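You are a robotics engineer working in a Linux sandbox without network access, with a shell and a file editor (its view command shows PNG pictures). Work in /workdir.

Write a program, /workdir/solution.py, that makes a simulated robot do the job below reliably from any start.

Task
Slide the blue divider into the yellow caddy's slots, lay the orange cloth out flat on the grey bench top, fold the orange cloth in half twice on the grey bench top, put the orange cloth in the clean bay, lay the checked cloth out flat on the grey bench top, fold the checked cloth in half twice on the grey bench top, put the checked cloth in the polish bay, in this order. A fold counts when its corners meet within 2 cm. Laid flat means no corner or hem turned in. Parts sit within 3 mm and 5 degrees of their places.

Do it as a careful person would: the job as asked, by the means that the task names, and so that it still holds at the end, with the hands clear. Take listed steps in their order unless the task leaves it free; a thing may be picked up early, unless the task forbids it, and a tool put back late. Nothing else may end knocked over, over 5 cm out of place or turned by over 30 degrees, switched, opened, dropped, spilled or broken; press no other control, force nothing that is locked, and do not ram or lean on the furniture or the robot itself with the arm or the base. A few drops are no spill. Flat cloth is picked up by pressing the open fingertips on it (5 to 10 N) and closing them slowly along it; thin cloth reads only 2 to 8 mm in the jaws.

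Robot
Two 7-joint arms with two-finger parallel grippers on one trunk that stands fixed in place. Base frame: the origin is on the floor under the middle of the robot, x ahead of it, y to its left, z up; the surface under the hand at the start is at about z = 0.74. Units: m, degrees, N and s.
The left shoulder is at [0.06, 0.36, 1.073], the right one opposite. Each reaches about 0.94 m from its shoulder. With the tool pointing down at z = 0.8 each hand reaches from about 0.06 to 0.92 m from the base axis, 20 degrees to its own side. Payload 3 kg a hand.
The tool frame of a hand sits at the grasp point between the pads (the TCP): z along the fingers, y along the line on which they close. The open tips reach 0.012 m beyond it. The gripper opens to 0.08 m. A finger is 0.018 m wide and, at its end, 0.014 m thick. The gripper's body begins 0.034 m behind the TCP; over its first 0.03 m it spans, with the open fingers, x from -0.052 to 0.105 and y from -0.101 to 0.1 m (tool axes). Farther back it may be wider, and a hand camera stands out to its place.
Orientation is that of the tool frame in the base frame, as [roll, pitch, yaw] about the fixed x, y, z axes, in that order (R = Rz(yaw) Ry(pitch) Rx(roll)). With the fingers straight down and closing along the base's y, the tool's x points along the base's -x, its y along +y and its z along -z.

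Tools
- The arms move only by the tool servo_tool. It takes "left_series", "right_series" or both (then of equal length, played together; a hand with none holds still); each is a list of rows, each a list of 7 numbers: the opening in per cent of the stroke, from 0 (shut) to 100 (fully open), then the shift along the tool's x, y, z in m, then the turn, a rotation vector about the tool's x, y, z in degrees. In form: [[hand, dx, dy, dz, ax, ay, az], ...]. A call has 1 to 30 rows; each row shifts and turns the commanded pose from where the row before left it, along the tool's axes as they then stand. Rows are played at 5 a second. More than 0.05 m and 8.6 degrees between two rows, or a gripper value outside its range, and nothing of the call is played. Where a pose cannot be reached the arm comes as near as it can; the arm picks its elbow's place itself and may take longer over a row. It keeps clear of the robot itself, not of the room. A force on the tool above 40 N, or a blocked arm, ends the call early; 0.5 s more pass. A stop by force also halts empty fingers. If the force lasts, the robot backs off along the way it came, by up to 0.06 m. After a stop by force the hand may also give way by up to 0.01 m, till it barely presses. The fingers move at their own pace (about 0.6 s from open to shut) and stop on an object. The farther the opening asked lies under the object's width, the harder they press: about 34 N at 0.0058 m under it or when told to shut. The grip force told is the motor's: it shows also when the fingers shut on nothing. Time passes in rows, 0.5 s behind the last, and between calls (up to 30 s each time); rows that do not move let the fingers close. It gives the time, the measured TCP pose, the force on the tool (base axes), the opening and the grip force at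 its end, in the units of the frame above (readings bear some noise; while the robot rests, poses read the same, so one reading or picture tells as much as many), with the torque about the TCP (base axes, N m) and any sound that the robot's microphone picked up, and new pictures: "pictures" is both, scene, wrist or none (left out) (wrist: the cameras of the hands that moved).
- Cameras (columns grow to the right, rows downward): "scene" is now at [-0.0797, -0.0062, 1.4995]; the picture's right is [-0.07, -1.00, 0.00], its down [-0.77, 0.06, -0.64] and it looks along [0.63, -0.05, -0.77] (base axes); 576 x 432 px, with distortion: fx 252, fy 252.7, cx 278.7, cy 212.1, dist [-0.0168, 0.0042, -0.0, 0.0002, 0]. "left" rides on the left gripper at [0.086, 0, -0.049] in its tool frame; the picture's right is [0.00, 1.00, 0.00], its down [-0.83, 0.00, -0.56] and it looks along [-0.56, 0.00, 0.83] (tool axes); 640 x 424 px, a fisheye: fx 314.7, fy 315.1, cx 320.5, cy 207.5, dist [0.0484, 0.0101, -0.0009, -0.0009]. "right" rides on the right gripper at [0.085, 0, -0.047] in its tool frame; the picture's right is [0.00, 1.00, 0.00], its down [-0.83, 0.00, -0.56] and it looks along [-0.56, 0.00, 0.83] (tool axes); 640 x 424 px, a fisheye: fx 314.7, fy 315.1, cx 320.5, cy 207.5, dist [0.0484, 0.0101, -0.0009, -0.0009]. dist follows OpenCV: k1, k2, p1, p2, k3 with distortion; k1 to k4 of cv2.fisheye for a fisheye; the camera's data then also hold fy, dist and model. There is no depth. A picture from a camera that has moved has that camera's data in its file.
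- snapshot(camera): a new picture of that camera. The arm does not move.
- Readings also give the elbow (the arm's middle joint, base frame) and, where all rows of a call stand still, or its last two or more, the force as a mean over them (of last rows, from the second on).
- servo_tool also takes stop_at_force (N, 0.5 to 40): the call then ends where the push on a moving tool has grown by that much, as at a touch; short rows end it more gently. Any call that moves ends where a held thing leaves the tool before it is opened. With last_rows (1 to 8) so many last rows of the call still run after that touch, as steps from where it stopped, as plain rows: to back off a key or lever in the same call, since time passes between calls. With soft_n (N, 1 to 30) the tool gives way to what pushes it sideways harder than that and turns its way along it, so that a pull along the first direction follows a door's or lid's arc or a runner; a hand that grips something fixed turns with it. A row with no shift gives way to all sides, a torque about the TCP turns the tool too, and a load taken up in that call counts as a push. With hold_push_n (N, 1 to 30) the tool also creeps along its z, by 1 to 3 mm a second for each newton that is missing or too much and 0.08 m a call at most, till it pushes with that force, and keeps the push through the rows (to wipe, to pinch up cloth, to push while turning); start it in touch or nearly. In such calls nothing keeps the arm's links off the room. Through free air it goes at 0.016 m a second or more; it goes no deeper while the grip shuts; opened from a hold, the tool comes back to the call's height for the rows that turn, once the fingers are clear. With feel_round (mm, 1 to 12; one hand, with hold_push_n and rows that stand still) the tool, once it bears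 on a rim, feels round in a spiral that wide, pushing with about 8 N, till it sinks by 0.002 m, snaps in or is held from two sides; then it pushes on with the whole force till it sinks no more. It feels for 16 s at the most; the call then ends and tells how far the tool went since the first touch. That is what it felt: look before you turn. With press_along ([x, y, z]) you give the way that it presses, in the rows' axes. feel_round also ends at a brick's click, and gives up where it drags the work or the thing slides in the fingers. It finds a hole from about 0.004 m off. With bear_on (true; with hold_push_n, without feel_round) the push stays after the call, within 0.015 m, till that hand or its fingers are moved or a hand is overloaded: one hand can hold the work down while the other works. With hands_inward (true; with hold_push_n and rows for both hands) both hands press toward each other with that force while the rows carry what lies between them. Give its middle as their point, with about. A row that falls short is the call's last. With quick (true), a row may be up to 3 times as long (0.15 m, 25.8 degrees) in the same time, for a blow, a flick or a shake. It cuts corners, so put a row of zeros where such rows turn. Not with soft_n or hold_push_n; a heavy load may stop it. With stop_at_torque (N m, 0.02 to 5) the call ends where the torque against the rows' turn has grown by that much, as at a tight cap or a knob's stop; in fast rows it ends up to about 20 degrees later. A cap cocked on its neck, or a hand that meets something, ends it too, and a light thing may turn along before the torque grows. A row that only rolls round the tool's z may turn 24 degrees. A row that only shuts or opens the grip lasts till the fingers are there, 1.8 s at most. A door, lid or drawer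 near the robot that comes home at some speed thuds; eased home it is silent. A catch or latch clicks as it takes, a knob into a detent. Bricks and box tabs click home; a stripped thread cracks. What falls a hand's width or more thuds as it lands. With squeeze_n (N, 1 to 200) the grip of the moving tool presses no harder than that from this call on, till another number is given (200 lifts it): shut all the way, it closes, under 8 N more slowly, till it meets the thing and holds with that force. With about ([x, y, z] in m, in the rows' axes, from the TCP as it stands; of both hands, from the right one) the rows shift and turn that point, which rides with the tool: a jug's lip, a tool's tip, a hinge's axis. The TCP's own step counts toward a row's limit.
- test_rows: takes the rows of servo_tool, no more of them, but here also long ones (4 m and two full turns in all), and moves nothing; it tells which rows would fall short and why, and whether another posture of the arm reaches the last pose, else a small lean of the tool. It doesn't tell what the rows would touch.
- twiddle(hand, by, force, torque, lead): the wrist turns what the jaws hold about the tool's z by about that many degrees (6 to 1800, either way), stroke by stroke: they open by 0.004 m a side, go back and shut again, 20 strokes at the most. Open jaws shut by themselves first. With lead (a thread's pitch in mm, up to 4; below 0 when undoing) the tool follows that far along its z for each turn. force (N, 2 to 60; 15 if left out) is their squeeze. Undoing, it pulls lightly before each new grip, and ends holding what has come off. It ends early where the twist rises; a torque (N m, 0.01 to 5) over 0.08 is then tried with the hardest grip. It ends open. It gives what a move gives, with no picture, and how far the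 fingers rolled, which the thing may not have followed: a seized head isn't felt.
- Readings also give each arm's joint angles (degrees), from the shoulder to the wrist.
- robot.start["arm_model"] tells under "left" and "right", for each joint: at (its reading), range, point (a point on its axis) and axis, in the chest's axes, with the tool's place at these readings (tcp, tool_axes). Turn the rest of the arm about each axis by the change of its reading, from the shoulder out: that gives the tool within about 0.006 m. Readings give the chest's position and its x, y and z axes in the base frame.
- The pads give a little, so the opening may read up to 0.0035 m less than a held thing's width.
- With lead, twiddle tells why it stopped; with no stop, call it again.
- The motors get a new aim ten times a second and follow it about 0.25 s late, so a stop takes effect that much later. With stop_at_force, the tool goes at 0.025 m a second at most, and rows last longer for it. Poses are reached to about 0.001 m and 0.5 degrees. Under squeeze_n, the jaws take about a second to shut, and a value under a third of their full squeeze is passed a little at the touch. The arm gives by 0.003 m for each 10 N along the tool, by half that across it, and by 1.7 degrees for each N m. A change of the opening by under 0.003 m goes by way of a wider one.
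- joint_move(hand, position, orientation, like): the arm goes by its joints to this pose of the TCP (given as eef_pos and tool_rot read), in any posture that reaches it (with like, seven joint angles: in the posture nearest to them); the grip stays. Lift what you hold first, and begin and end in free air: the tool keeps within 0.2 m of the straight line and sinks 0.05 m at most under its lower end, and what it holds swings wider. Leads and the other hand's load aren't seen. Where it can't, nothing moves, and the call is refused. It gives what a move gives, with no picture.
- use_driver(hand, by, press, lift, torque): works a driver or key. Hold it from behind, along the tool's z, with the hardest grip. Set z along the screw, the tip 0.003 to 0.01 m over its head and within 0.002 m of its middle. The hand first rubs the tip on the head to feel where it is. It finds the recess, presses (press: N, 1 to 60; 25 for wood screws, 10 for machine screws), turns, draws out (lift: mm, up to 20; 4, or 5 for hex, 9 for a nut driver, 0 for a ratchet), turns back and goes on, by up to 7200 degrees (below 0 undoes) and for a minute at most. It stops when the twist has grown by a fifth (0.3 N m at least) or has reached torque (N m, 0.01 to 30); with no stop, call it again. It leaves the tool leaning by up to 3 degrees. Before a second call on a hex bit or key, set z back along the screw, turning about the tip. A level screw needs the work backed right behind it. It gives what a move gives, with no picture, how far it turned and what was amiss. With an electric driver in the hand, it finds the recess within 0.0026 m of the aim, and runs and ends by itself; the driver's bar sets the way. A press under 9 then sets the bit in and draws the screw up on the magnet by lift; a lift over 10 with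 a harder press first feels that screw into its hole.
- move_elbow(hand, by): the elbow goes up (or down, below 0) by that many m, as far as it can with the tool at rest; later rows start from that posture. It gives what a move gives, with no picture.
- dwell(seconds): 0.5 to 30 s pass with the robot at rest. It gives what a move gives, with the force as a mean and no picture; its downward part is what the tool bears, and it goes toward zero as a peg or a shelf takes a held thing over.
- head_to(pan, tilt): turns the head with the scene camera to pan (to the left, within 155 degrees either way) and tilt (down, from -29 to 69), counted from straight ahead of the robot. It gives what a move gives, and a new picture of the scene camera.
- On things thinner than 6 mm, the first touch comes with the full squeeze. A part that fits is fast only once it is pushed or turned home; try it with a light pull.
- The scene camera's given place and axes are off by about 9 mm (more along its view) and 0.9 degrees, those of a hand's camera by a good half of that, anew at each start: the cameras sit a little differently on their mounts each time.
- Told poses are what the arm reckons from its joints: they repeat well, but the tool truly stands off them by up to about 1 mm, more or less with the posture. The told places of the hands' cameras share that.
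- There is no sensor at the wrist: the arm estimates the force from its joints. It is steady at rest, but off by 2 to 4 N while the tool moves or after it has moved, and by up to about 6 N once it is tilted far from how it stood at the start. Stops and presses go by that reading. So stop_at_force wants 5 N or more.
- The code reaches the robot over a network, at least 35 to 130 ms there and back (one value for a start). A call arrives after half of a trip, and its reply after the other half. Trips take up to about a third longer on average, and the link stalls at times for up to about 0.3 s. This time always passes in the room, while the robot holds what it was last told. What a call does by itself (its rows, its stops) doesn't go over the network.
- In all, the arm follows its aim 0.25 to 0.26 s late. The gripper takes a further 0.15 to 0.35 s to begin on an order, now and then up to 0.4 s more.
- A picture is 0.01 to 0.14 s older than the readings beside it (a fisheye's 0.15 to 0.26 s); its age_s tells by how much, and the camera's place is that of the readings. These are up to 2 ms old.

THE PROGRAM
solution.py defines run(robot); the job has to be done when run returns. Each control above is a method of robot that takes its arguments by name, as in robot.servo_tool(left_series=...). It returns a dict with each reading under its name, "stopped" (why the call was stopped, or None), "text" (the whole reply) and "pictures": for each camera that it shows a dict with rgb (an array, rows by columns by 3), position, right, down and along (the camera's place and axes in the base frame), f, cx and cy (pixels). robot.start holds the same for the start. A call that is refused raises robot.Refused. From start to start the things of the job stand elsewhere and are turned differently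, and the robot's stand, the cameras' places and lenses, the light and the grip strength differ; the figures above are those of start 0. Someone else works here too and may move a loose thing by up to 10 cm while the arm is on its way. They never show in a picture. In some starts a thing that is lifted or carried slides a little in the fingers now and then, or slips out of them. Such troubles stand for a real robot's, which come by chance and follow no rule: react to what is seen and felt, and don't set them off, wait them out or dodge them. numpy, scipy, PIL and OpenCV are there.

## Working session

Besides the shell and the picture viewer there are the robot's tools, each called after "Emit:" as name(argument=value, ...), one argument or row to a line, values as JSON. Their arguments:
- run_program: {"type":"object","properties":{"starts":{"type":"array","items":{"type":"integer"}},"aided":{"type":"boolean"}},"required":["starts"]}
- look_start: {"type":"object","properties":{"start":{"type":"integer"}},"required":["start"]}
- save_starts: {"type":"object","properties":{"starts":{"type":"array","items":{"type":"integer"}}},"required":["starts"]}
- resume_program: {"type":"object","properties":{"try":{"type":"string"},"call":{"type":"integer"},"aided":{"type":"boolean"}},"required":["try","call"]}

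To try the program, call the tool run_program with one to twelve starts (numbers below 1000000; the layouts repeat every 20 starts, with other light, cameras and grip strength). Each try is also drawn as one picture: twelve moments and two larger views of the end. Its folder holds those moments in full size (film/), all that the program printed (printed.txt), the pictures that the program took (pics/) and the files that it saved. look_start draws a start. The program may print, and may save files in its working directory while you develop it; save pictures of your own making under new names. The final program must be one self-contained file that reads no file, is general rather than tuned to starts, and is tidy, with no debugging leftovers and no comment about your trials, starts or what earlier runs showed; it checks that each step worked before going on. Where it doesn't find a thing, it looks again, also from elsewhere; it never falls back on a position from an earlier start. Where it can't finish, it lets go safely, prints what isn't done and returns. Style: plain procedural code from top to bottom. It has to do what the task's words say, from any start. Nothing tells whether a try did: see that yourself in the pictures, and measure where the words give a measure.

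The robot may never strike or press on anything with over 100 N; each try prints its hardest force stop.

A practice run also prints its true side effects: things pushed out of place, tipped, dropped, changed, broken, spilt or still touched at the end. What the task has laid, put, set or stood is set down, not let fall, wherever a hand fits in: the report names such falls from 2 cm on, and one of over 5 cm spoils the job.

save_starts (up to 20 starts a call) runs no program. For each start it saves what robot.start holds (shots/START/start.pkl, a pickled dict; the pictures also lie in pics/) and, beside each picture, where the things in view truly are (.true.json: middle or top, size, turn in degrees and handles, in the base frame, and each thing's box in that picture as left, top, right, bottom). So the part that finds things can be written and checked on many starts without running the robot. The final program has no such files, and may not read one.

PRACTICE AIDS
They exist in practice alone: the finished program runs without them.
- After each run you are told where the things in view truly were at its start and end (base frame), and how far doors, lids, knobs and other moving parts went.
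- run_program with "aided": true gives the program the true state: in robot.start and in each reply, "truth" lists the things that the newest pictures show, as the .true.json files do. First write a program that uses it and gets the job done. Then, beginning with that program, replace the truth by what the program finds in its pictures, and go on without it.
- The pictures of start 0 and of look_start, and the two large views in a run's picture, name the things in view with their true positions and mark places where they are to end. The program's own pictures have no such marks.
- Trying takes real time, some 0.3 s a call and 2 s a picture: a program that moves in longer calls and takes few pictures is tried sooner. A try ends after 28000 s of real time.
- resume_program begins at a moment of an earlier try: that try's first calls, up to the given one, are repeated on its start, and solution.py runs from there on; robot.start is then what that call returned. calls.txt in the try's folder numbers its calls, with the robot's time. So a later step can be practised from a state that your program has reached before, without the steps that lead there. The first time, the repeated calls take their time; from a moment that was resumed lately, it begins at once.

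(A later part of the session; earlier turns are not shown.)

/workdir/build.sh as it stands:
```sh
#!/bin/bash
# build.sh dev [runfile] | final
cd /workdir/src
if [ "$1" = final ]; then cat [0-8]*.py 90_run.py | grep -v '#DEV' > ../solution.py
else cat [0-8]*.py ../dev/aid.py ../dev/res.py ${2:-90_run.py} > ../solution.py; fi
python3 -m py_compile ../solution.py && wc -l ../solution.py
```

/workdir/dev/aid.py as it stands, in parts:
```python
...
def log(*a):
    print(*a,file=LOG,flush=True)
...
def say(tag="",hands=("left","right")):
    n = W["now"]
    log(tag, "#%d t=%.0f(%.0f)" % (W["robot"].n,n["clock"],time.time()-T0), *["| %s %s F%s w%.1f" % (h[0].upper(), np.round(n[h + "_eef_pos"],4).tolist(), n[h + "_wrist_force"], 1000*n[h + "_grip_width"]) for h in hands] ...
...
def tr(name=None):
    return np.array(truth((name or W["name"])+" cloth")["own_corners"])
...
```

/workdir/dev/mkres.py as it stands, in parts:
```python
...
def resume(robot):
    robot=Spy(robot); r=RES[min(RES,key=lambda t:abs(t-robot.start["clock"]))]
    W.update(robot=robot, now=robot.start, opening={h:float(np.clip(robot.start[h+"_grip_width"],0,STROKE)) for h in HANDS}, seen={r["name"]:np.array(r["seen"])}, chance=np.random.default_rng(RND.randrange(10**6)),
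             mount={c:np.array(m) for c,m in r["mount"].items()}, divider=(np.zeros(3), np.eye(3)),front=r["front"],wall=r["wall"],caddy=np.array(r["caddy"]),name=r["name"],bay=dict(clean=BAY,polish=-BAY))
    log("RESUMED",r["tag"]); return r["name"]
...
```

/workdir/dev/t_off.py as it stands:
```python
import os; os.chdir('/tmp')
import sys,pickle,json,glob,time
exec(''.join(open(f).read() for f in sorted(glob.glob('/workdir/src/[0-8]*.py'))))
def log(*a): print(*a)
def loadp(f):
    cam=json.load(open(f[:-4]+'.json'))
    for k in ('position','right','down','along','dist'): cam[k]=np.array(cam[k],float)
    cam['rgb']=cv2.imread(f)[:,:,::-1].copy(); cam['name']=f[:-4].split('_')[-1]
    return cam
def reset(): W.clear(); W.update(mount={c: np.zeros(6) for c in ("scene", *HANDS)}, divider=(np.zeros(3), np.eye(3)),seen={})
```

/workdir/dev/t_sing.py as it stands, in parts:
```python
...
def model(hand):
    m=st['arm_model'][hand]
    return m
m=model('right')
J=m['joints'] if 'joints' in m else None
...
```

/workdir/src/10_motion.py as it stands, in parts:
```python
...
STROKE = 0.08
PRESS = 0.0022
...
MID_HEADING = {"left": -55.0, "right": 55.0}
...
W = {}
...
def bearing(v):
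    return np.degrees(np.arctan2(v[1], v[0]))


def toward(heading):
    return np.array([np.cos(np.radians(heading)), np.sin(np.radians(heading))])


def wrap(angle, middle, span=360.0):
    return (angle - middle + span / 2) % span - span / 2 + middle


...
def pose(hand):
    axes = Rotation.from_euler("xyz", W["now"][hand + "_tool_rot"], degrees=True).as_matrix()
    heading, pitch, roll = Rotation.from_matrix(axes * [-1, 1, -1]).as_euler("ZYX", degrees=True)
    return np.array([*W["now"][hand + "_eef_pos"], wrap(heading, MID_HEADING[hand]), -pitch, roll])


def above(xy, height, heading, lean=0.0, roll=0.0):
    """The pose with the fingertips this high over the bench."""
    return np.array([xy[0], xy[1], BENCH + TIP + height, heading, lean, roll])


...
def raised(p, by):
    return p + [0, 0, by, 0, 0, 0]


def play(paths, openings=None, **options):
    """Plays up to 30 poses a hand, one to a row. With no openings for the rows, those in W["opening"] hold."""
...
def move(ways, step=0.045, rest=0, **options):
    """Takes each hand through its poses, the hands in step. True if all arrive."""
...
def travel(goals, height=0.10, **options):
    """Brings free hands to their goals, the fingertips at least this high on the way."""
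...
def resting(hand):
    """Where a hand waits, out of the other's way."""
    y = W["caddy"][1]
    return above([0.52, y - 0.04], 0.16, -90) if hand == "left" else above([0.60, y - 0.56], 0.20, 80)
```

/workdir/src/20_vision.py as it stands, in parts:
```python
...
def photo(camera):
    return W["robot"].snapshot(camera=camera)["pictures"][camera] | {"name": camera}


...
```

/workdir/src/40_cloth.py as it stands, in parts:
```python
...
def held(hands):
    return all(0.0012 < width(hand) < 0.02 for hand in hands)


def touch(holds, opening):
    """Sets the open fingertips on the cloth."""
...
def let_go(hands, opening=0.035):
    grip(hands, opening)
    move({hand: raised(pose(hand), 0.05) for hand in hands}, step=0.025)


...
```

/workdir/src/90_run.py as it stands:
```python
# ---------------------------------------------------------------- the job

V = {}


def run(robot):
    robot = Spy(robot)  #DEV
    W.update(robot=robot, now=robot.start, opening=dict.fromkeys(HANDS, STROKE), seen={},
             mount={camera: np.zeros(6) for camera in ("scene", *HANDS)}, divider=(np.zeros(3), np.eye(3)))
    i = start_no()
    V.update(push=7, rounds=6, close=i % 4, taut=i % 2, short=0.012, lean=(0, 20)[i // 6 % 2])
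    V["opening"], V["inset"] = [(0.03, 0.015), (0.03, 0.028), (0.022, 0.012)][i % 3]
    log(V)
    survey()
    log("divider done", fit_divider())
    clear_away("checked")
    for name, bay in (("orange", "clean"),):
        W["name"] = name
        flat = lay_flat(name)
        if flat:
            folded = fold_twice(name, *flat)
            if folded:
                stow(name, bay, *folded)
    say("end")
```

```bash
cd /workdir && python3 - <<'E'
s=open('dev/t_sing.py').read()
s=s.replace("    return m\n","    m['joints']=[dict(at=a,range=r,point=p,axis=x) for a,r,p,x in zip(m['at'],m['range'],m['point'],m['axis'])]\n    return m\n")
open('dev/t_sing.py','w').write(s)
E
python3 dev/t_sing.py
```

```text
[[-164.0, 164.0], [-99.0, 99.0], [-164.0, 164.0], [6.0, 174.0], [-164.0, 164.0], [-33.0, 179.0], [-209.0, 119.0]]
(0.39, -0.26) 0 [ 17  19   0 162   0  -1 -73] 7e-14 smin 0.039 Fgain 5.4 elbow [ 0.23 -0.31  1.35]
(0.39, -0.26) -15 [ 23  22 -15 160 -47  -6 -34] 2e-04 smin 0.024 Fgain 13.6 elbow [ 0.24 -0.31  1.34]
(0.39, -0.26) -30 [  37   33  -30  136 -131  -21   55] 7e-22 smin 0.044 Fgain 8.6 elbow [ 0.27 -0.25  1.3 ]
(0.39, -0.26) -45 [  51   38  -45  140 -112  -28   37] 1e-20 smin 0.040 Fgain 10.1 elbow [ 0.26 -0.21  1.29]
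(0.39, -0.26) -60 [ 67  52 -60 142 -95 -43  27] 2e-17 smin 0.053 Fgain 7.7 elbow [ 0.23 -0.14  1.24]
(0.45, -0.26) 0 [ 14  22   0 152   0   6 -76] 4e-14 smin 0.048 Fgain 4.6 elbow [ 0.25 -0.31  1.34]
(0.45, -0.26) -15 [  38   24  -15  150   40    9 -106] 6e-21 smin 0.042 Fgain 9.2 elbow [ 0.23 -0.25  1.33]
(0.45, -0.26) -30 [  56   28  -30  147   59   16 -119] 1e-20 smin 0.046 Fgain 9.6 elbow [ 0.21 -0.21  1.32]
(0.45, -0.26) -45 [  73   35  -45  145   73   25 -127] 2e-23 smin 0.059 Fgain 8.1 elbow [ 0.18 -0.16  1.3 ]
(0.45, -0.26) -60 [  90   51  -60  144   86   42 -131] 3e-23 smin 0.083 Fgain 6.2 elbow [ 0.13 -0.09  1.24]
(0.52, -0.26) 0 [ 12  27   0 140   0  13 -78] 5e-20 smin 0.062 Fgain 4.3 elbow [ 0.27 -0.31  1.32]
(0.52, -0.26) -15 [ 32  29 -15 139  28  15 -98] 8e-13 smin 0.059 Fgain 5.6 elbow [ 0.26 -0.26  1.31]
(0.52, -0.26) -30 [  50   33  -30  137   49   21 -113] 9e-22 smin 0.062 Fgain 6.5 elbow [ 0.24 -0.21  1.3 ]
(0.52, -0.26) -45 [  66   41  -45  134   65   31 -123] 5e-13 smin 0.072 Fgain 6.0 elbow [ 0.22 -0.15  1.27]
(0.52, -0.26) -60 [  81   57  -60  133   81   47 -129] 6e-23 smin 0.092 Fgain 5.1 elbow [ 0.17 -0.09  1.21]
(0.65, -0.26) 0 [ 10  39   0 114   0  27 -80] 8e-24 smin 0.093 Fgain 5.0 elbow [ 0.32 -0.32  1.27]
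(0.65, -0.26) -15 [ 26  41 -15 113  21  29 -94] 3e-13 smin 0.089 Fgain 5.1 elbow [ 0.31 -0.26  1.26]
(0.65, -0.26) -30 [  41   45  -30  112   40   34 -106] 2e-13 smin 0.088 Fgain 5.2 elbow [ 0.3  -0.21  1.25]
(0.65, -0.26) -45 [  54   54  -45  110   57   43 -115] 9e-13 smin 0.091 Fgain 5.2 elbow [ 0.28 -0.16  1.21]
(0.65, -0.26) -60 [  66   67  -60  108   74   56 -121] 2e-22 smin 0.100 Fgain 5.1 elbow [ 0.25 -0.11  1.16]
(0.39, -0.36) 0 [  0  18   0 164   0  -2 -90] 1e-22 smin 0.038 Fgain 5.7 elbow [ 0.24 -0.36  1.35]
(0.39, -0.36) -15 [  5  21 -15 162 -49  -6 -50] 8e-05 smin 0.023 Fgain 15.3 elbow [ 0.25 -0.37  1.34]
(0.39, -0.36) -30 [  20   31  -30  139 -129  -20   34] 6e-15 smin 0.039 Fgain 10.0 elbow [ 0.29 -0.32  1.31]
(0.39, -0.36) -45 [  34   36  -45  144 -109  -26   15] 8e-19 smin 0.035 Fgain 11.9 elbow [ 0.29 -0.28  1.29]
(0.39, -0.36) -60 [ 50  50 -60 146 -94 -42   7] 1e-16 smin 0.050 Fgain 8.4 elbow [ 0.29 -0.2   1.24]
```

```bash
cd /workdir && cat > dev/t_stop2.py <<'E'
import sys,re,glob,ast
import numpy as np
out=[]
def R(l):
    m=re.search(r'R (\[.*?\]) F(\[.*?\]) w([\d.]+)',l); return np.array(ast.literal_eval(m.group(1))),np.array(ast.literal_eval(m.group(2))),float(m.group(3))
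for f in sorted(glob.glob('runs/%s_start*/log.txt'%sys.argv[1])):
    L=open(f).read().split('\n')
    for i,l in enumerate(L):
        if l.startswith('touch') and '| R' in l:
            j=i+1
            while L[j].startswith('   '): j+=1
            if '| R' not in L[j]: continue
            p,F,w=R(l); p2,F2,w2=R(L[j])
            out.append((np.hypot(p[0]-.06,p[1]+.36),'limit at 40' in L[i+1],L[j].split()[0],p[2],F[2],p2[2],F2,w2,np.round(1000*(p2-p)[:2],1)))
out.sort(key=lambda r:r[0])
for r in out:
    if r[0]<0.45 or r[1]: print('%.2f'%r[0],'STOP' if r[1] else '    ',*r[2:])
for a,b in ((0.45,0.5),(0.5,0.6),(0.6,0.8)):
    s=[r for r in out if a<=r[0]<b and not r[1]]
    print(a,b,len(s),np.mean([r[4] for r in s]).round(1),np.mean([r[6][2] for r in s]).round(1),np.max([r[6][2] for r in s]))
E
python3 dev/t_stop2.py 012
```

```text
0.34      pinch 0.7537 2.6 0.7535 [-5.1  5.6 36.5] 2.5 [0.  0.4]
0.37 STOP pinch 0.7538 5.3 0.754 [-2.3  1.   3.6] 12.3 [ 0.7 -0.1]
0.37 STOP pinch 0.7541 1.5 0.7541 [ 0.8 -1.   1.4] 13.8 [0.8 0.2]
0.38      pinch 0.7534 2.2 0.7531 [1.6 2.3 4.3] 2.7 [0.9 0.9]
0.39      slid 0.7538 2.2 0.7538 [-2.7  0.2  6.8] 19.7 [213.   0.]
0.39 STOP slid 0.7541 4.2 0.7544 [-1.2 -0.1  0.9] 19.9 [22.3 -0.5]
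0.40      pinch 0.7545 2.0 0.7554 [-0.4  2.5 10. ] 4.2 [0.3 0.5]
0.41      slid 0.754 -0.6 0.7538 [-4.   0.1  3.1] 19.8 [169.6  -0.3]
0.41      slid 0.754 1.1 0.7541 [-4.5  0.5  2.6] 20.2 [190.2  -0.6]
0.41      pinch 0.754 2.3 0.7538 [-0.2  2.4  7. ] 2.0 [0.1 0.2]
0.41      pinch 0.7538 4.5 0.7538 [-1.2  2.4 11.4] 2.4 [0.  0.3]
0.41 STOP pinch 0.7542 4.6 0.7542 [-3.   0.5  3.4] 2.4 [0.3 0.1]
0.42 STOP pinch 0.7545 3.5 0.7546 [-4.6  1.3  7.3] 38.4 [1.1 0.5]
0.42 STOP slid 0.7541 0.8 0.7553 [2.3 0.2 0.7] 19.7 [1.1 0.2]
0.42      pinch 0.754 0.7 0.7536 [-2.7 -0.4  4. ] 2.6 [0.2 0. ]
0.42      pinch 0.7552 8.5 0.7549 [ 1.7 -0.2 13.5] 1.8 [1.8 0.1]
0.42      slid 0.754 2.7 0.7536 [-2.1 -0.5  5.1] 20.0 [190.9  -0.5]
0.42 STOP pinch 0.7542 1.1 0.7539 [-2.9  1.5  3.2] 2.2 [0.7 0. ]
0.42      pinch 0.7535 1.9 0.7531 [-2.8  0.9 13.6] 2.4 [0.5 0.1]
0.42      pinch 0.7536 5.7 0.7536 [-0.5  0.3 12.2] 2.7 [1.  0.4]
0.42      pinch 0.7536 5.2 0.7536 [-1.1  1.5  6.3] 2.3 [0.4 0.3]
0.43      pinch 0.7544 1.1 0.7539 [-2.   1.9  8.1] 1.2 [-0.5  0.8]
0.43      pinch 0.7543 4.0 0.754 [-2.6  1.6  9.4] 8.8 [0.7 1.2]
0.43      pinch 0.7543 2.5 0.754 [-1.5  3.   7.9] 3.2 [0.2 0.5]
0.43      pinch 0.7541 3.4 0.7538 [1.3 1.  6.4] 4.3 [0.2 0.7]
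0.43      pinch 0.754 2.4 0.7539 [ 0.6 -0.6  4.3] 2.4 [-0.1 -0.1]
0.44      slid 0.754 4.9 0.7541 [-3.6  1.7  8.4] 20.3 [170.    1.2]
0.44 STOP pinch 0.7539 3.6 0.7541 [-1.7  1.3  0.2] 3.1 [-0.3  0. ]
0.44 STOP slid 0.7541 4.7 0.7548 [0.4 0.8 1.8] 19.9 [26.3  0.5]
0.44      pinch 0.7534 0.3 0.753 [1.5 0.4 6.3] 2.7 [-0.1  0.4]
0.44      pinch 0.7538 3.8 0.7538 [ 1.5 -1.5  3.9] 2.9 [0.1 0. ]
0.45      pinch 0.7554 7.0 0.7552 [-0.3 -0.2 11.5] 2.8 [2.3 0.4]
0.45      slid 0.7537 0.6 0.7538 [-2.1  0.4  6.2] 19.9 [1.382e+02 1.000e-01]
0.45      pinch 0.754 0.8 0.7535 [-6.5  0.4 17.7] 2.3 [-0.2  0. ]
0.46 STOP pinch 0.7548 2.4 0.7549 [1.9 1.4 3.4] 3.1 [-0.1  0.3]
0.65 STOP pinch 0.7524 2.0 0.7519 [-0.7  0.1  4. ] 3.7 [-0.3  0.4]
0.45 0.5 26 3.5 8.4 30.8
0.5 0.6 25 5.5 9.0 16.7
0.6 0.8 24 6.0 9.4 14.1
```

```bash
cd /workdir && cat > dev/t_rounds.py <<'E'
import sys,re,glob,ast
import numpy as np
for f in sorted(glob.glob('runs/%s_start*/log.txt'%sys.argv[1]),key=lambda f:int(re.search(r'start(\d+)',f).group(1))):
    T=open(f).read()
    parts=re.split(r'\n(?=state )',T)[1:]
    s=''
    for p in parts:
        share=re.search(r'share (\S+)',p).group(1)
        v=re.search(r"VARIANT \{(.*)\}",p); v=v.group(1) if v and 'bias' not in v.group(1) else ''
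        v=''.join(re.findall(r"(?:fingers2?': )(\d)",v))+('e' if "0.004" in v else '')
        kind=re.search(r'\n(hem|slide|draw|pair)',p); kind=kind.group(1)[0].upper() if kind else '.'
        w=re.search(r'\npinch.*',p); w='/'.join(x.split('.')[0] for x in re.findall(r' w([\d.]+)',w.group(0))) if w else ''
        if kind=='P' and not w: continue
        t=re.search(r'taut (\S+)',p)
        s+=' %s %s%s[%s]%s%s'%(share[1:],kind,v,w,t.group(1)[2:] if t else '','!' if 'left the tool' in p else '')
    print(f[14:-8],s)
E
python3 dev/t_rounds.py 012
```

```text
0  .30 P0[1/2]277 .87 H1e[2/2]248 .75 S[] .98 H1[13/13]259 .87 S[] .87 S[] .98 D[2/2]
1  .29 P1[4/4]344! .23 D1[4] .24 P1[5/3]202 .33 P0[2/8]326 .49 P1[3/3]258 .84 H0[3/4]261 .83 S[] .98 D[6/3]
2  .30 D1[3] .17 D0[5] .17 D1[3] .32 P0[4/3]291 .41 P0[8/2]230 .84 H1e[2/2]247 .75 S[] .97 D[10/10]
3  .28 P0[3/2]241! .16 D0[7] .18 D1[4] .37 P0[3/3]308 .42 P1[5/2]253 .77 H1e[3/2]223 .74 S[] .91 H0[2/2]224 .83 S[] .91 D[8/2]
4  .28 D1[2] .43 P0[3/2]201 .87 P1e[3/2]198 .80 H0[3/2]210 .76 S[] .81 P1e[8/2]200 .92 H1e[2/2]252 .74 S[] .99 .[2/2]
5  .28 D1[3] .37 P0[3/8]281 .32 P0[3/3]271 .30 P1[2/3]288 .57 P1[3/3]281! .18 D0[6] .29 P1[3/3]166 .27 P1[3/3]184 .61 .[]
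6  .29 D1[3] .39 P0[2/2]293 .51 P0[4/2]265 .80 H1e[3/2]284! .20 P1[3/2]193 .51 P0[2/2]191 .82 P0[8/2]230 .70 .[]
7  .28 D1[3] .31 P0[3/2]349 .48 P1[2/2]232 .86 H0[9/2]256 .85 S[] .93 H0[2/2]251 .89 S[] .96 D[2/2]
8  .30 D1[1] .34 P1[2/2]268 .63 P0[2/2]254 .93 H1[2/2]245 .78 S[] .85 S[] .95 H1e[12/12]248 .73 S[] .96 P0e[2/1]246 .95 H1[2/2] .54 .[]
9  .29 D1[2] .42 P0[3/2]177 .50 P0[4/2]136 .66 P1[3/2]145 .59 P0[2/2]180 .62 P0[6/2]166 .68 P1[2/2]194 .63 .[]
10  .29 D0[38] .31 D0[3] .47 P0[3/4]267 .76 H0e[2/2]249 .81 S[] .89 S[] .97 D[10/2]
11  .28 D1[3] .44 P1[3/1] .42 P1[5/3]332! .15 D1[8] .19 D1[6] .24 P1[5/4]244 .54 P1[3/3]250 .88 H0e[2/2]251 .83 S[] .98 D[10/10]
```

```bash
cd /workdir && H=300 W=380 C=5 python3 dev/t_zoom.py 012:5:8 012:5:9 012:5:10 012:5:11 012:5:12 012:5:13 012:5:14 012:5:15 012:5:16 012:5:17 012:9:13 012:9:14 012:9:15 012:9:16 012:9:17 2>&1 | tail -3; cat dev/t_zoom.py
```

```text
    D=pickle.load(open('/workdir/runs/%03d_start%s/top%02d.pkl'%(int(r),s,int(k)),'rb')); reset(); W.update(D['W'])
                  ~~~~^^^^^^^^^^^^^^^^^^^^^^^^^^^^^^^^^^^^^^^^^^^^^^^^^^^^^^^^^^^^^^^^^
FileNotFoundError: [Errno 2] No such file or directory: '/workdir/runs/012_start5/top16.pkl'
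exec(open('/workdir/dev/t_off.py').read())
out=[]
for a in sys.argv[1:]:
    r,s,k=a.split(':')
    D=pickle.load(open('/workdir/runs/%03d_start%s/top%02d.pkl'%(int(r),s,int(k)),'rb')); reset(); W.update(D['W'])
    c=(D['outline'].min(0)+D['outline'].max(0))/2; h=float(os.environ.get('H',0.17)); cell=2*h/float(os.environ.get('W',480))
    v,_=top_view(W['picture'],(c[0]-h,c[0]+h-cell/2),(c[1]-h,c[1]+h-cell/2),BENCH+0.003,cell)
    v=np.clip(v/np.percentile(v,95)*230,0,255).astype(np.uint8)[:,:,::-1].copy()
    for p in D['truth']['own_corners']: cv2.circle(v,(int((p[1]-c[1]+h)/cell),int((p[0]-c[0]+h)/cell)),4,(0,255,255),1)
    v=v[::-1,::-1].copy(); cv2.putText(v,a,(4,14),0,0.45,(255,255,255),1); out.append(v)
C=int(os.environ.get('C',4))
while len(out)%C: out.append(out[0]*0)
cv2.imwrite('/workdir/view/m.png',np.vstack([np.hstack(out[i:i+C]) for i in range(0,len(out),C)]))
```

```bash
cd /workdir && H=0.2 W=340 C=5 python3 dev/t_zoom.py 012:9:13 012:9:14 012:9:15 012:9:16 012:9:17 012:4:9 012:4:10 012:4:11 012:4:13 012:4:14 012:5:7 012:5:8 012:5:9 012:5:10 012:5:11 2>&1 | tail -3
```

```text
(no output)
```

View /workdir/view/m.png

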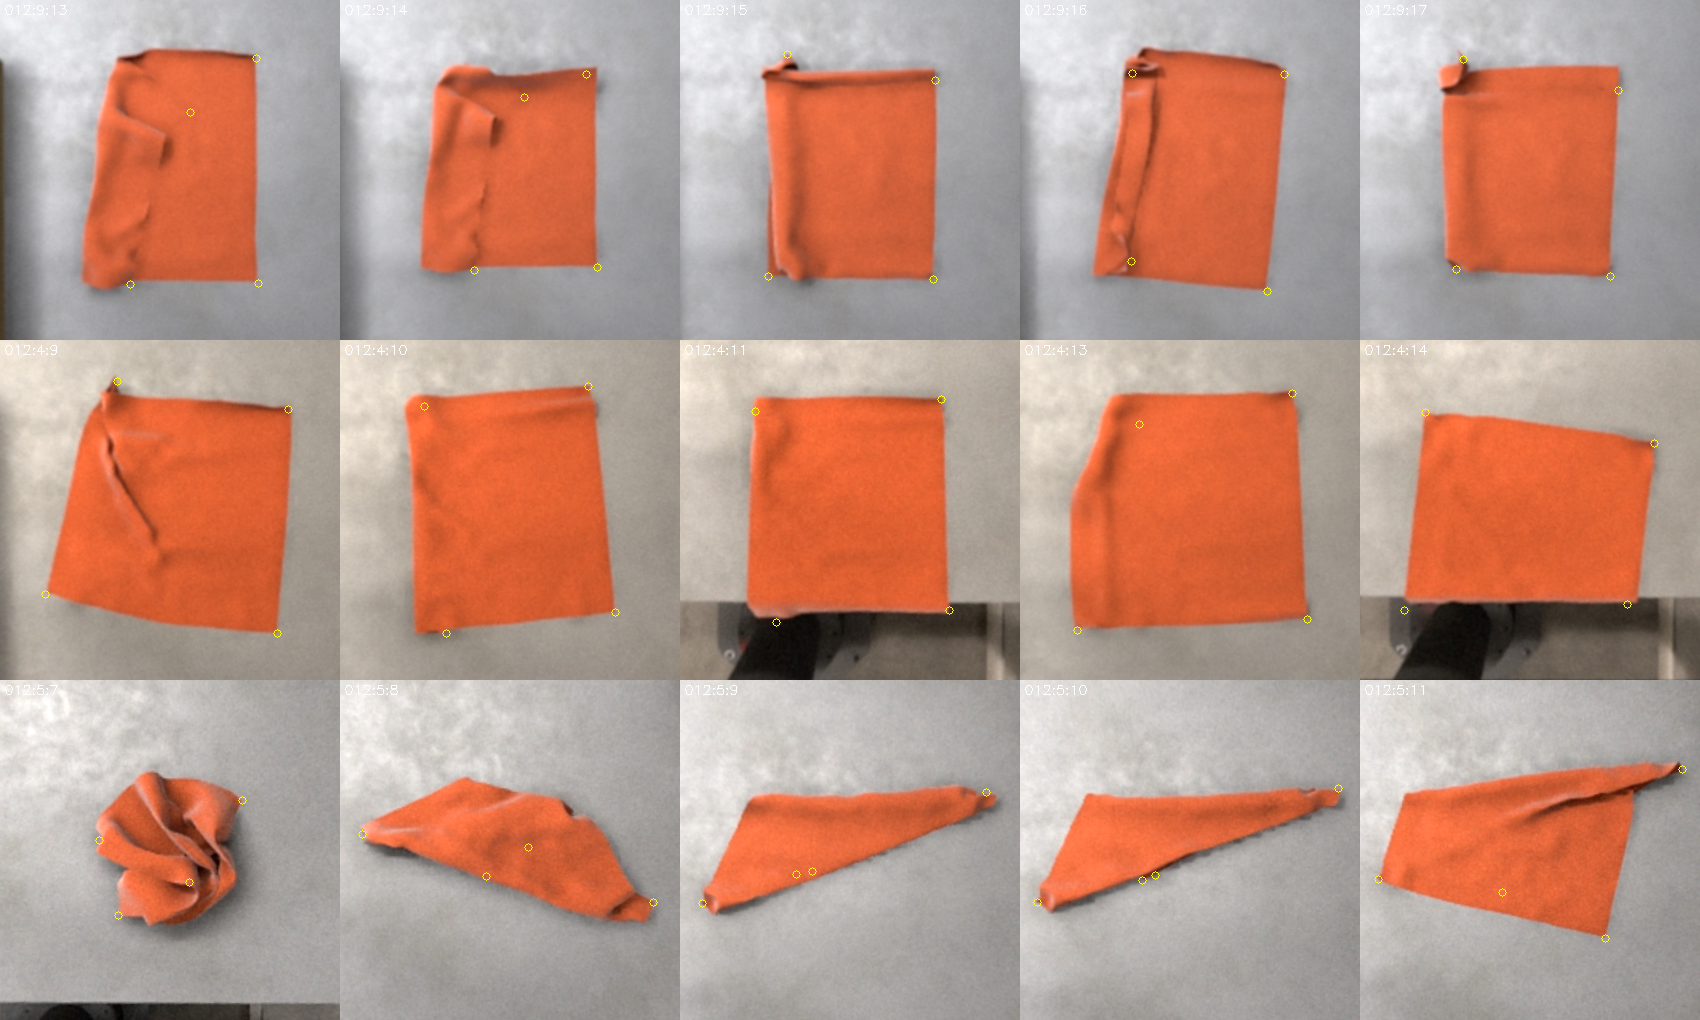

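```bash
cd /workdir && cat dev/mkres.py; cut -c1-200 dev/res.py | head -30; grep -n -A3 "^laid" runs/012_start0/log.txt | tail -12 | cut -c1-200; cat dev/fake2.py | head -50
```

```text
# embeds W of earlier looks (RUN:START:LOOK) so that resumed tries can go on
import sys,pickle,numpy as np,re
out={}
for a in sys.argv[1:]:
    r,s,k=a.split(':'); d='/workdir/runs/%03d_start%s/'%(int(r),s)
    D=pickle.load(open(d+'top%02d.pkl'%int(k),'rb')); w=D['W']
    t=float([l for l in open(d+'calls.txt') if l.split()[0]==str(D['call'])][0].split()[1])
    out[t]=dict(name=D['name'],front=float(w['front']),wall=float(w['wall']),caddy=w['caddy'].tolist(),mount={c:m.tolist() for c,m in w['mount'].items()},seen=((D['outline'].min(0)+D['outline'].max(0))/2).tolist(),tag=a)
    print(a,'call',D['call'],t)
open('/workdir/dev/res.py','w').write('RES=%r\n'%out+'''
import random,os
RND=random.Random(os.urandom(8))
def resume(robot):
    robot=Spy(robot); r=RES[min(RES,key=lambda t:abs(t-robot.start["clock"]))]
    W.update(robot=robot, now=robot.start, opening={h:float(np.clip(robot.start[h+"_grip_width"],0,STROKE)) for h in HANDS}, seen={r["name"]:np.array(r["seen"])}, chance=np.random.default_rng(RND.randrange(10**6)),
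             mount={c:np.array(m) for c,m in r["mount"].items()}, divider=(np.zeros(3), np.eye(3)),front=r["front"],wall=r["wall"],caddy=np.array(r["caddy"]),name=r["name"],bay=dict(clean=BAY,polish=-BAY))
    log("RESUMED",r["tag"]); return r["name"]
''')
RES={215.1: {'name': 'orange', 'front': 0.245350857643028, 'wall': -0.5441556483941674, 'caddy': [0.475350857643028, 0.24984435160583265, 0.059619037667516334], 'mount': {'scene': [0.0, 0.0, 0.0, 0.0,

import random,os
RND=random.Random(os.urandom(8))
def resume(robot):
    robot=Spy(robot); r=RES[min(RES,key=lambda t:abs(t-robot.start["clock"]))]
    W.update(robot=robot, now=robot.start, opening={h:float(np.clip(robot.start[h+"_grip_width"],0,STROKE)) for h in HANDS}, seen={r["name"]:np.array(r["seen"])}, chance=np.random.default_rng(RND.rand
             mount={c:np.array(m) for c,m in r["mount"].items()}, divider=(np.zeros(3), np.eye(3)),front=r["front"],wall=r["wall"],caddy=np.array(r["caddy"]),name=r["name"],bay=dict(clean=BAY,polish=-
    log("RESUMED",r["tag"]); return r["name"]
48-    seen ora [[444, -269, 743], [478, 3, 741], [721, -45, 748], [677, -296, 741]] open 0.88 top 0.764 sides [274, 248, 255, 235]
49-state orange 4 share 0.87 corners [34. 33.  4.  6.] sides 27 true [32. 40.  0.  1.] open 0.88
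--
95:laid #115 t=231(622) | L [0.449, -0.0057, 0.762] F[-1.1, -0.2, 0.0] w2.4 | R [0.4507, -0.2422, 0.7611] F[0.2, 0.4, 1.0] w2.2 elb 0.25 [20, 21, -2, 152, 6, 8, -78]
96-look13 #119 t=237(635) elb 0.24 [32, -2, 11, 110, -17, 88, -43]
97-    seen ora [[329, -260, 743], [327, 13, 745], [330, 14, 741], [329, -263, 741]] open 0.51 top 0.75 sides [273, 5, 277, 4]
98-FOLDED [0.14 0.27] corners [2. 3. 5. 4.] sides 3 rect [0.138 0.278] PAIRS [  4.   5. 273. 274. 276. 277.]
--
104:laid #127 t=253(691) | L [0.3703, -0.0211, 0.7629] F[-0.4, -0.1, 0.2] w2.2 elb 0.20 [13, 8, -8, 127, 1, 45, -75]
105-look14 #131 t=259(704) elb 0.29 [38, 13, 14, 91, -18, 95, -36]
106-    seen ora [[274, 64, 741], [244, 45, 741], [384, -29, 741], [201, -62, 682]] open 0.3 top 0.781 sides [36, 158, 195, 157]
107-FOLDED [0.14 0.14] corners [ 5. 22.  2.  8.] sides 16 rect [0.161 0.167] PAIRS [ 36. 130. 144. 157. 158. 195.]
# dry run with synthetic outlines, to catch coding errors in folds and stowing
import sys,os,pickle,glob,copy
exec(open('/workdir/dev/fake.py').read().split("def look_at")[0])
def rect(c,size,h=3):
    k=(np.array([[1,1],[1,-1],[-1,-1],[-1,1]])*size/2)@G['spin'](h)[:2,:2].T+c
    return np.vstack([a+np.arange(0,1,0.004/np.linalg.norm(b-a))[:,None]*(b-a) for a,b in zip(k,np.roll(k,-1,0))])
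import inspect; N=[0]
D=looks[5]; rb.pic=D['W']['picture']; rb.truth=[D['truth'],dict(D['truth'],name='checked cloth')]
def look_at(name):
    f=[x.function for x in inspect.stack()]; G["photo"]("right") if False else W["robot"].snapshot(camera="right")
    c=W['seen'].get(name,np.array([0.55,-0.2])); print(f[1:3],np.round(c,3))
    if 'clear_away' in f: return None
    if 'fold_second' in f or 'stow' in f: return rect(c,np.array([.137,.137]))
    if 'fold_first' in f: return rect(c,np.array([.137,.274]))
    N[0]+=1
    return [rect(c,np.array([.15,.12])),rect(c,np.array([.15,.26])),rect(c,np.array([.24,.274])),rect(np.array([W['front']+.09,c[1]]),np.array([.25,.274])),rect(c,np.array([.274,.274]))][min(N[0]-1,4)]
G['look_at']=look_at
G['run'](rb)
```

```bash
cd /workdir && python3 dev/mkres.py 012:0:13 012:11:18 && cat > dev/x12.py <<'E'
V = dict(pics=False)
def shot(tag):
    photo("left"); say(tag,["left"]); c=tr()
    log("      ",np.round(1000*c).astype(int).tolist())
def edge_pinch(hand,hem,inward,depth,roll=0.0,press=PRESS):
    heading=wrap(bearing(inward)-90,MID_HEADING[hand],180)
    sense=np.sign(toward(heading+90)@inward)
    opening=depth+0.006
    if not touch({hand:(hem+inward*(depth-opening/2),heading,0.0,sense*roll)},opening): return False
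    p=raised(pose(hand),-press); ops=np.linspace(opening,0,int(opening/0.004)+1)
    lag=np.r_[opening,opening,ops,0]
    play({hand:[p+[*(inward*(opening-o)/2),0,0,0,0] for o in lag]},[opening,*ops,0,0],squeeze_n=30)
    return held([hand])
def run(robot):
    name=resume(robot); W["opening"].update(left=STROKE,right=STROKE)
    travel({"left":above([0.40,-0.1],0.15,0),"right":resting("right")})
    shot("start"); c=tr(); m=c.mean(0)[:2]+[0.068,0]
    for dy,dx,press in ((-0.03,0,0.0022),(0.03,0,0.0055),(0,-0.0,0.0005),(0,0.04,0.0022)):
        log("TRIAL",dy,dx,press)
        touch({"left":(m+[dx,dy],0.0,0.0)},0.07); p=raised(pose("left"),-press)
        for o in (0.07,0.055,0.04,0.025,0.012,0.0):
            play({"left":[p]},[o],squeeze_n=30); shot("o=%.3f"%o)
        play({"left":[p]*2},[0.07,0.07]); move({"left":raised(p,0.04)},step=0.02); shot("open")
    for end,roll in ((1,0.0),(-1,4.0)):
        c=tr(); k=c[np.argsort(-end*c[:,1])[:2]].mean(0)[:2]
        log("EDGE",end,roll,edge_pinch("left",k+[0.05,0],np.array([0,-end]),0.032,roll)); shot("edge")
        p=pose("left"); move({"left":p+[0,-end*0.04,0.06,0,0,0]},step=0.02); shot("lifted")
        move({"left":raised(p,0.012)},step=0.02); let_go(["left"]); shot("back")
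E
./build.sh dev ../dev/x12.py
```

```text
012:0:13 call 119 236.8
012:11:18 call 162 361.4
1164 ../solution.py
```

Emit:
resume_program(
  try="012_start0",
  call=119,
  aided=true,
)

```text
start 0: the program ran to its end; ended at 323 s after 90 calls; force stops 3, the hardest at 45 N; side effects: none; picture: runs/013_start0/film.png
truly, at the start (base frame, m): blue divider middle [0.489, 0.421, 0.78], turned -70.0 degrees; orange cloth middle [0.412, -0.271, 0.758], its own corners [[0.389, -0.289, 0.741], [0.35, -0.206, 0.741], [0.438, -0.183, 0.741], [0.485, -0.351, 0.741]], 30% lying open; grey bench top top [0.645, 0.295, 0.74], turned 90.0 degrees; clean bay top [0.57, 0.25, 0.744], turned -180.0 degrees; checked cloth middle [0.638, -0.255, 0.757], its own corners [[0.694, -0.303, 0.744], [0.683, -0.192, 0.743], [0.63, -0.143, 0.744], [0.603, -0.316, 0.745]], 27% lying open; polish bay top [0.38, 0.25, 0.744], turned -180.0 degrees; yellow wiper caddy middle [0.475, 0.25, 0.767], turned -180.0 degrees; divider rest middle [0.489, 0.421, 0.751], turned -70.0 degrees
truly, at the end (base frame, m): blue divider middle [0.489, 0.421, 0.78], turned -70.0 degrees; orange cloth middle [0.39, -0.134, 0.744], its own corners [[0.325, -0.262, 0.742], [0.332, 0.0, 0.741], [0.341, -0.001, 0.741], [0.33, -0.27, 0.741]], 47% lying open; grey bench top top [0.645, 0.295, 0.74], turned 90.0 degrees; checked cloth middle [0.771, -0.438, 0.759], its own corners [[0.738, -0.497, 0.741], [0.795, -0.463, 0.741], [0.767, -0.404, 0.741], [0.729, -0.39, 0.741]], 21% lying open; polish bay top [0.38, 0.25, 0.744], turned -180.0 degrees; oil can middle [0.955, -0.429, 0.833], turned -110.0 degrees; hex key set middle [0.995, -0.24, 0.754], turned 102.0 degrees
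```

```bash
cd /workdir; sed -e 's/elb .*//' runs/013_start0/log.txt | awk '/^       \[/{printf "%s\n",$0;next} {printf "%s%s",$0,(/^(o=|open|edge|lifted|back|start)/?"":"\n")}' | sed -e 's/#[0-9]* t=[0-9]*([0-9]*)//' -e 's/  */ /g' | cut -c1-200; ls runs/013_start0/pics | grep png | tr '\n' ' '
```

```text
RESUMED 012:0:13
start | L [0.4002, -0.1003, 0.9011] F[0.6, -0.4, -0.3] w79.9 [[329, -260, 743], [327, 13, 745], [330, 14, 741], [329, -263, 741]]
TRIAL -0.03 0 0.0022
touch | L [0.3975, -0.1544, 0.7545] F[-0.9, 2.1, 4.7] w69.9 
o=0.070 | L [0.3974, -0.1545, 0.7543] F[-1.3, 3.9, 12.0] w70.2 [[329, -260, 743], [327, 13, 745], [330, 13, 741], [329, -263, 741]]
o=0.055 | L [0.3977, -0.1556, 0.7539] F[-1.2, 1.8, 13.3] w53.2 [[333, -256, 743], [329, 4, 745], [332, 5, 741], [332, -259, 741]]
o=0.040 | L [0.3982, -0.1542, 0.754] F[1.0, -0.8, 14.0] w38.9 [[333, -247, 743], [329, -2, 745], [333, -2, 741], [333, -251, 741]]
o=0.025 | L [0.3984, -0.1554, 0.7541] F[-1.5, 1.5, 18.7] w24.6 [[334, -242, 743], [329, -11, 745], [333, -10, 741], [333, -246, 741]]
o=0.012 | L [0.3982, -0.1554, 0.7541] F[0.6, 0.3, 19.9] w13.8 [[335, -240, 743], [330, -15, 745], [333, -14, 741], [334, -243, 741]]
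o=0.000 | L [0.398, -0.1549, 0.7541] F[2.3, 0.2, 20.8] w10.0 [[335, -240, 743], [330, -16, 745], [334, -15, 741], [334, -243, 741]]
 SHORT [[0.003, 0.005, 0.015, 0.3, 0.4, 0.4]] stops so far: 2, the hardest at 40 N
open | L [0.3948, -0.1498, 0.7776] F[0.2, 0.4, -1.2] w70.2 [[328, -262, 743], [331, 6, 745], [334, 6, 741], [327, -263, 741]]
TRIAL 0.03 0 0.0055
touch | L [0.3973, -0.0944, 0.7545] F[-0.6, -1.2, 4.0] w70.2 
o=0.070 | L [0.3976, -0.0951, 0.7542] F[-1.0, 0.4, 13.0] w70.2 [[328, -262, 743], [331, 5, 745], [335, 6, 741], [327, -263, 741]]
o=0.055 | L [0.3985, -0.0959, 0.7541] F[-1.7, 2.9, 26.3] w54.3 [[327, -256, 743], [335, 0, 746], [339, 0, 741], [326, -257, 741]]
o=0.040 | L [0.3989, -0.0954, 0.754] F[0.7, 3.2, 35.9] w39.7 [[328, -248, 743], [336, -7, 746], [340, -7, 741], [327, -249, 741]]
 STOP call 28 stopped in row 1 (left hand): the force on the tool passed its limit at 45 N (the readings are from after the stop); the commanded pose is now the mea
o=0.025 | L [0.3988, -0.0966, 0.7545] F[-0.1, -0.5, 1.7] w23.8 [[328, -243, 743], [335, -15, 745], [339, -14, 741], [328, -244, 741]]
o=0.012 | L [0.3991, -0.0966, 0.754] F[-2.3, -1.9, 15.0] w11.3 [[329, -237, 743], [337, -20, 746], [341, -20, 741], [328, -240, 741]]
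o=0.000 | L [0.3983, -0.0947, 0.754] F[1.1, -1.2, 22.0] w3.5 [[330, -232, 743], [336, -22, 746], [340, -22, 741], [329, -237, 741]]
 SHORT [[0.003, 0.005, 0.016, 0.1, 0.3, 0.5]] stops so far: 3, the hardest at 45 N
open | L [0.3942, -0.0889, 0.7727] F[-0.7, -0.5, -1.2] w69.9 [[332, -264, 743], [329, 8, 743], [332, 4, 741], [331, -271, 741]]
TRIAL 0 -0.0 0.0005
touch | L [0.3972, -0.1236, 0.7545] F[-0.1, -0.4, 4.3] w69.9 
o=0.070 | L [0.3972, -0.1236, 0.7545] F[-0.1, -0.5, 4.1] w69.9 [[332, -264, 743], [329, 8, 743], [332, 4, 741], [331, -271, 741]]
o=0.055 | L [0.3976, -0.124, 0.7544] F[0.6, -0.4, 4.0] w55.1 [[333, -258, 743], [331, 1, 743], [334, -2, 741], [333, -265, 741]]
o=0.040 | L [0.3967, -0.1243, 0.7543] F[-1.0, -0.1, 7.2] w37.8 [[335, -252, 743], [331, -5, 743], [335, -8, 741], [335, -259, 741]]
o=0.025 | L [0.3971, -0.1231, 0.7544] F[0.5, -0.9, 5.5] w23.5 [[336, -244, 743], [332, -10, 744], [336, -12, 741], [335, -252, 741]]
o=0.012 | L [0.3972, -0.1237, 0.7545] F[0.8, -0.7, 4.3] w9.7 [[339, -239, 743], [335, -16, 745], [338, -16, 741], [336, -250, 742]]
o=0.000 | L [0.3978, -0.1237, 0.7545] F[-0.6, -0.4, 8.1] w3.5 [[338, -237, 743], [336, -20, 745], [338, -20, 741], [336, -250, 741]]
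open | L [0.3963, -0.1223, 0.7894] F[-0.5, 0.2, -0.7] w69.7 [[323, -260, 742], [333, 7, 743], [335, 5, 741], [325, -272, 742]]
TRIAL 0 0.04 0.0022
touch | L [0.437, -0.1249, 0.7542] F[0.0, 0.4, 4.8] w69.7 
o=0.070 | L [0.4373, -0.1252, 0.754] F[-1.3, 2.9, 9.8] w69.7 [[323, -260, 742], [333, 7, 743], [335, 5, 741], [325, -272, 742]]
o=0.055 | L [0.4376, -0.1256, 0.7541] F[-0.8, 1.7, 12.2] w52.9 [[327, -259, 743], [337, 4, 744], [340, 2, 741], [329, -270, 742]]
o=0.040 | L [0.4377, -0.1251, 0.754] F[0.2, 0.1, 15.4] w38.9 [[331, -256, 742], [340, 0, 744], [343, -3, 741], [333, -268, 742]]
o=0.025 | L [0.4374, -0.1251, 0.7539] F[1.2, 2.1, 19.5] w24.6 [[335, -253, 742], [343, -5, 744], [346, -7, 741], [338, -265, 742]]
o=0.012 | L [0.4374, -0.1259, 0.7541] F[0.5, 2.0, 23.7] w11.1 [[337, -252, 742], [346, -9, 744], [349, -12, 741], [341, -264, 742]]
o=0.000 | L [0.4375, -0.1256, 0.7541] F[1.3, -1.4, 25.5] w5.7 [[338, -251, 743], [346, -10, 744], [349, -12, 741], [343, -264, 742]]
 SHORT [[0.003, 0.004, 0.016, 0.3, 0.7, 0.6]] stops so far: 3, the hardest at 45 N
open | L [0.4343, -0.1208, 0.776] F[-0.7, 1.3, -1.2] w69.9 [[325, -265, 742], [327, 2, 743], [331, -1, 741], [328, -277, 742]]
touch | L [0.3787, -0.0119, 0.7541] F[0.0, 1.1, 4.4] w37.8 
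EDGE 1 0.0 True
edge | L [0.3799, -0.0308, 0.7542] F[-0.3, 3.1, 8.9] w2.4 [[324, -261, 742], [343, -2, 745], [345, -6, 741], [326, -273, 742]]
lifted | L [0.3789, -0.0709, 0.8106] F[-0.8, 0.7, -1.5] w2.4 [[324, -261, 742], [343, -41, 802], [349, -38, 792], [326, -273, 742]]
back | L [0.3802, -0.0306, 0.8161] F[0.7, 0.2, -2.4] w35.4 [[324, -261, 742], [332, 0, 741], [341, -1, 741], [326, -273, 742]]
touch | L [0.3744, -0.2539, 0.7544] F[-1.6, 1.1, 2.8] w38.1 
EDGE -1 4.0 True
edge | L [0.3745, -0.2358, 0.7537] F[0.3, -2.3, 4.6] w7.3 [[327, -255, 758], [332, 0, 741], [341, -1, 741], [339, -264, 743]]
lifted | L [0.3755, -0.1942, 0.8113] F[-0.5, -0.9, -0.2] w7.3 [[330, -218, 814], [332, 0, 741], [341, -1, 741], [347, -227, 804]]
back | L [0.3738, -0.2354, 0.8151] F[-0.4, -0.5, -1.8] w35.4 [[325, -262, 742], [332, 0, 741], [341, -1, 741], [330, -270, 741]]
149_right.png 151_left.png 155_left.png 157_left.png 159_left.png 162_left.png 164_left.png 166_left.png 169_left.png 173_left.png 175_left.png 177_left.png 180_left.png 182_left.png 184_left.png 187_left.png 191_left.png 193_left.png 195_left.png 198_left.png 200_left.png 202_left.png 205_left.png 209_left.png 211_left.png 213_left.png 215_left.png 218_left.png 220_left.png 223_left.png 227_left.png 229_left.png 234_left.png 238_left.png 240_left.png 244_left.png 
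```

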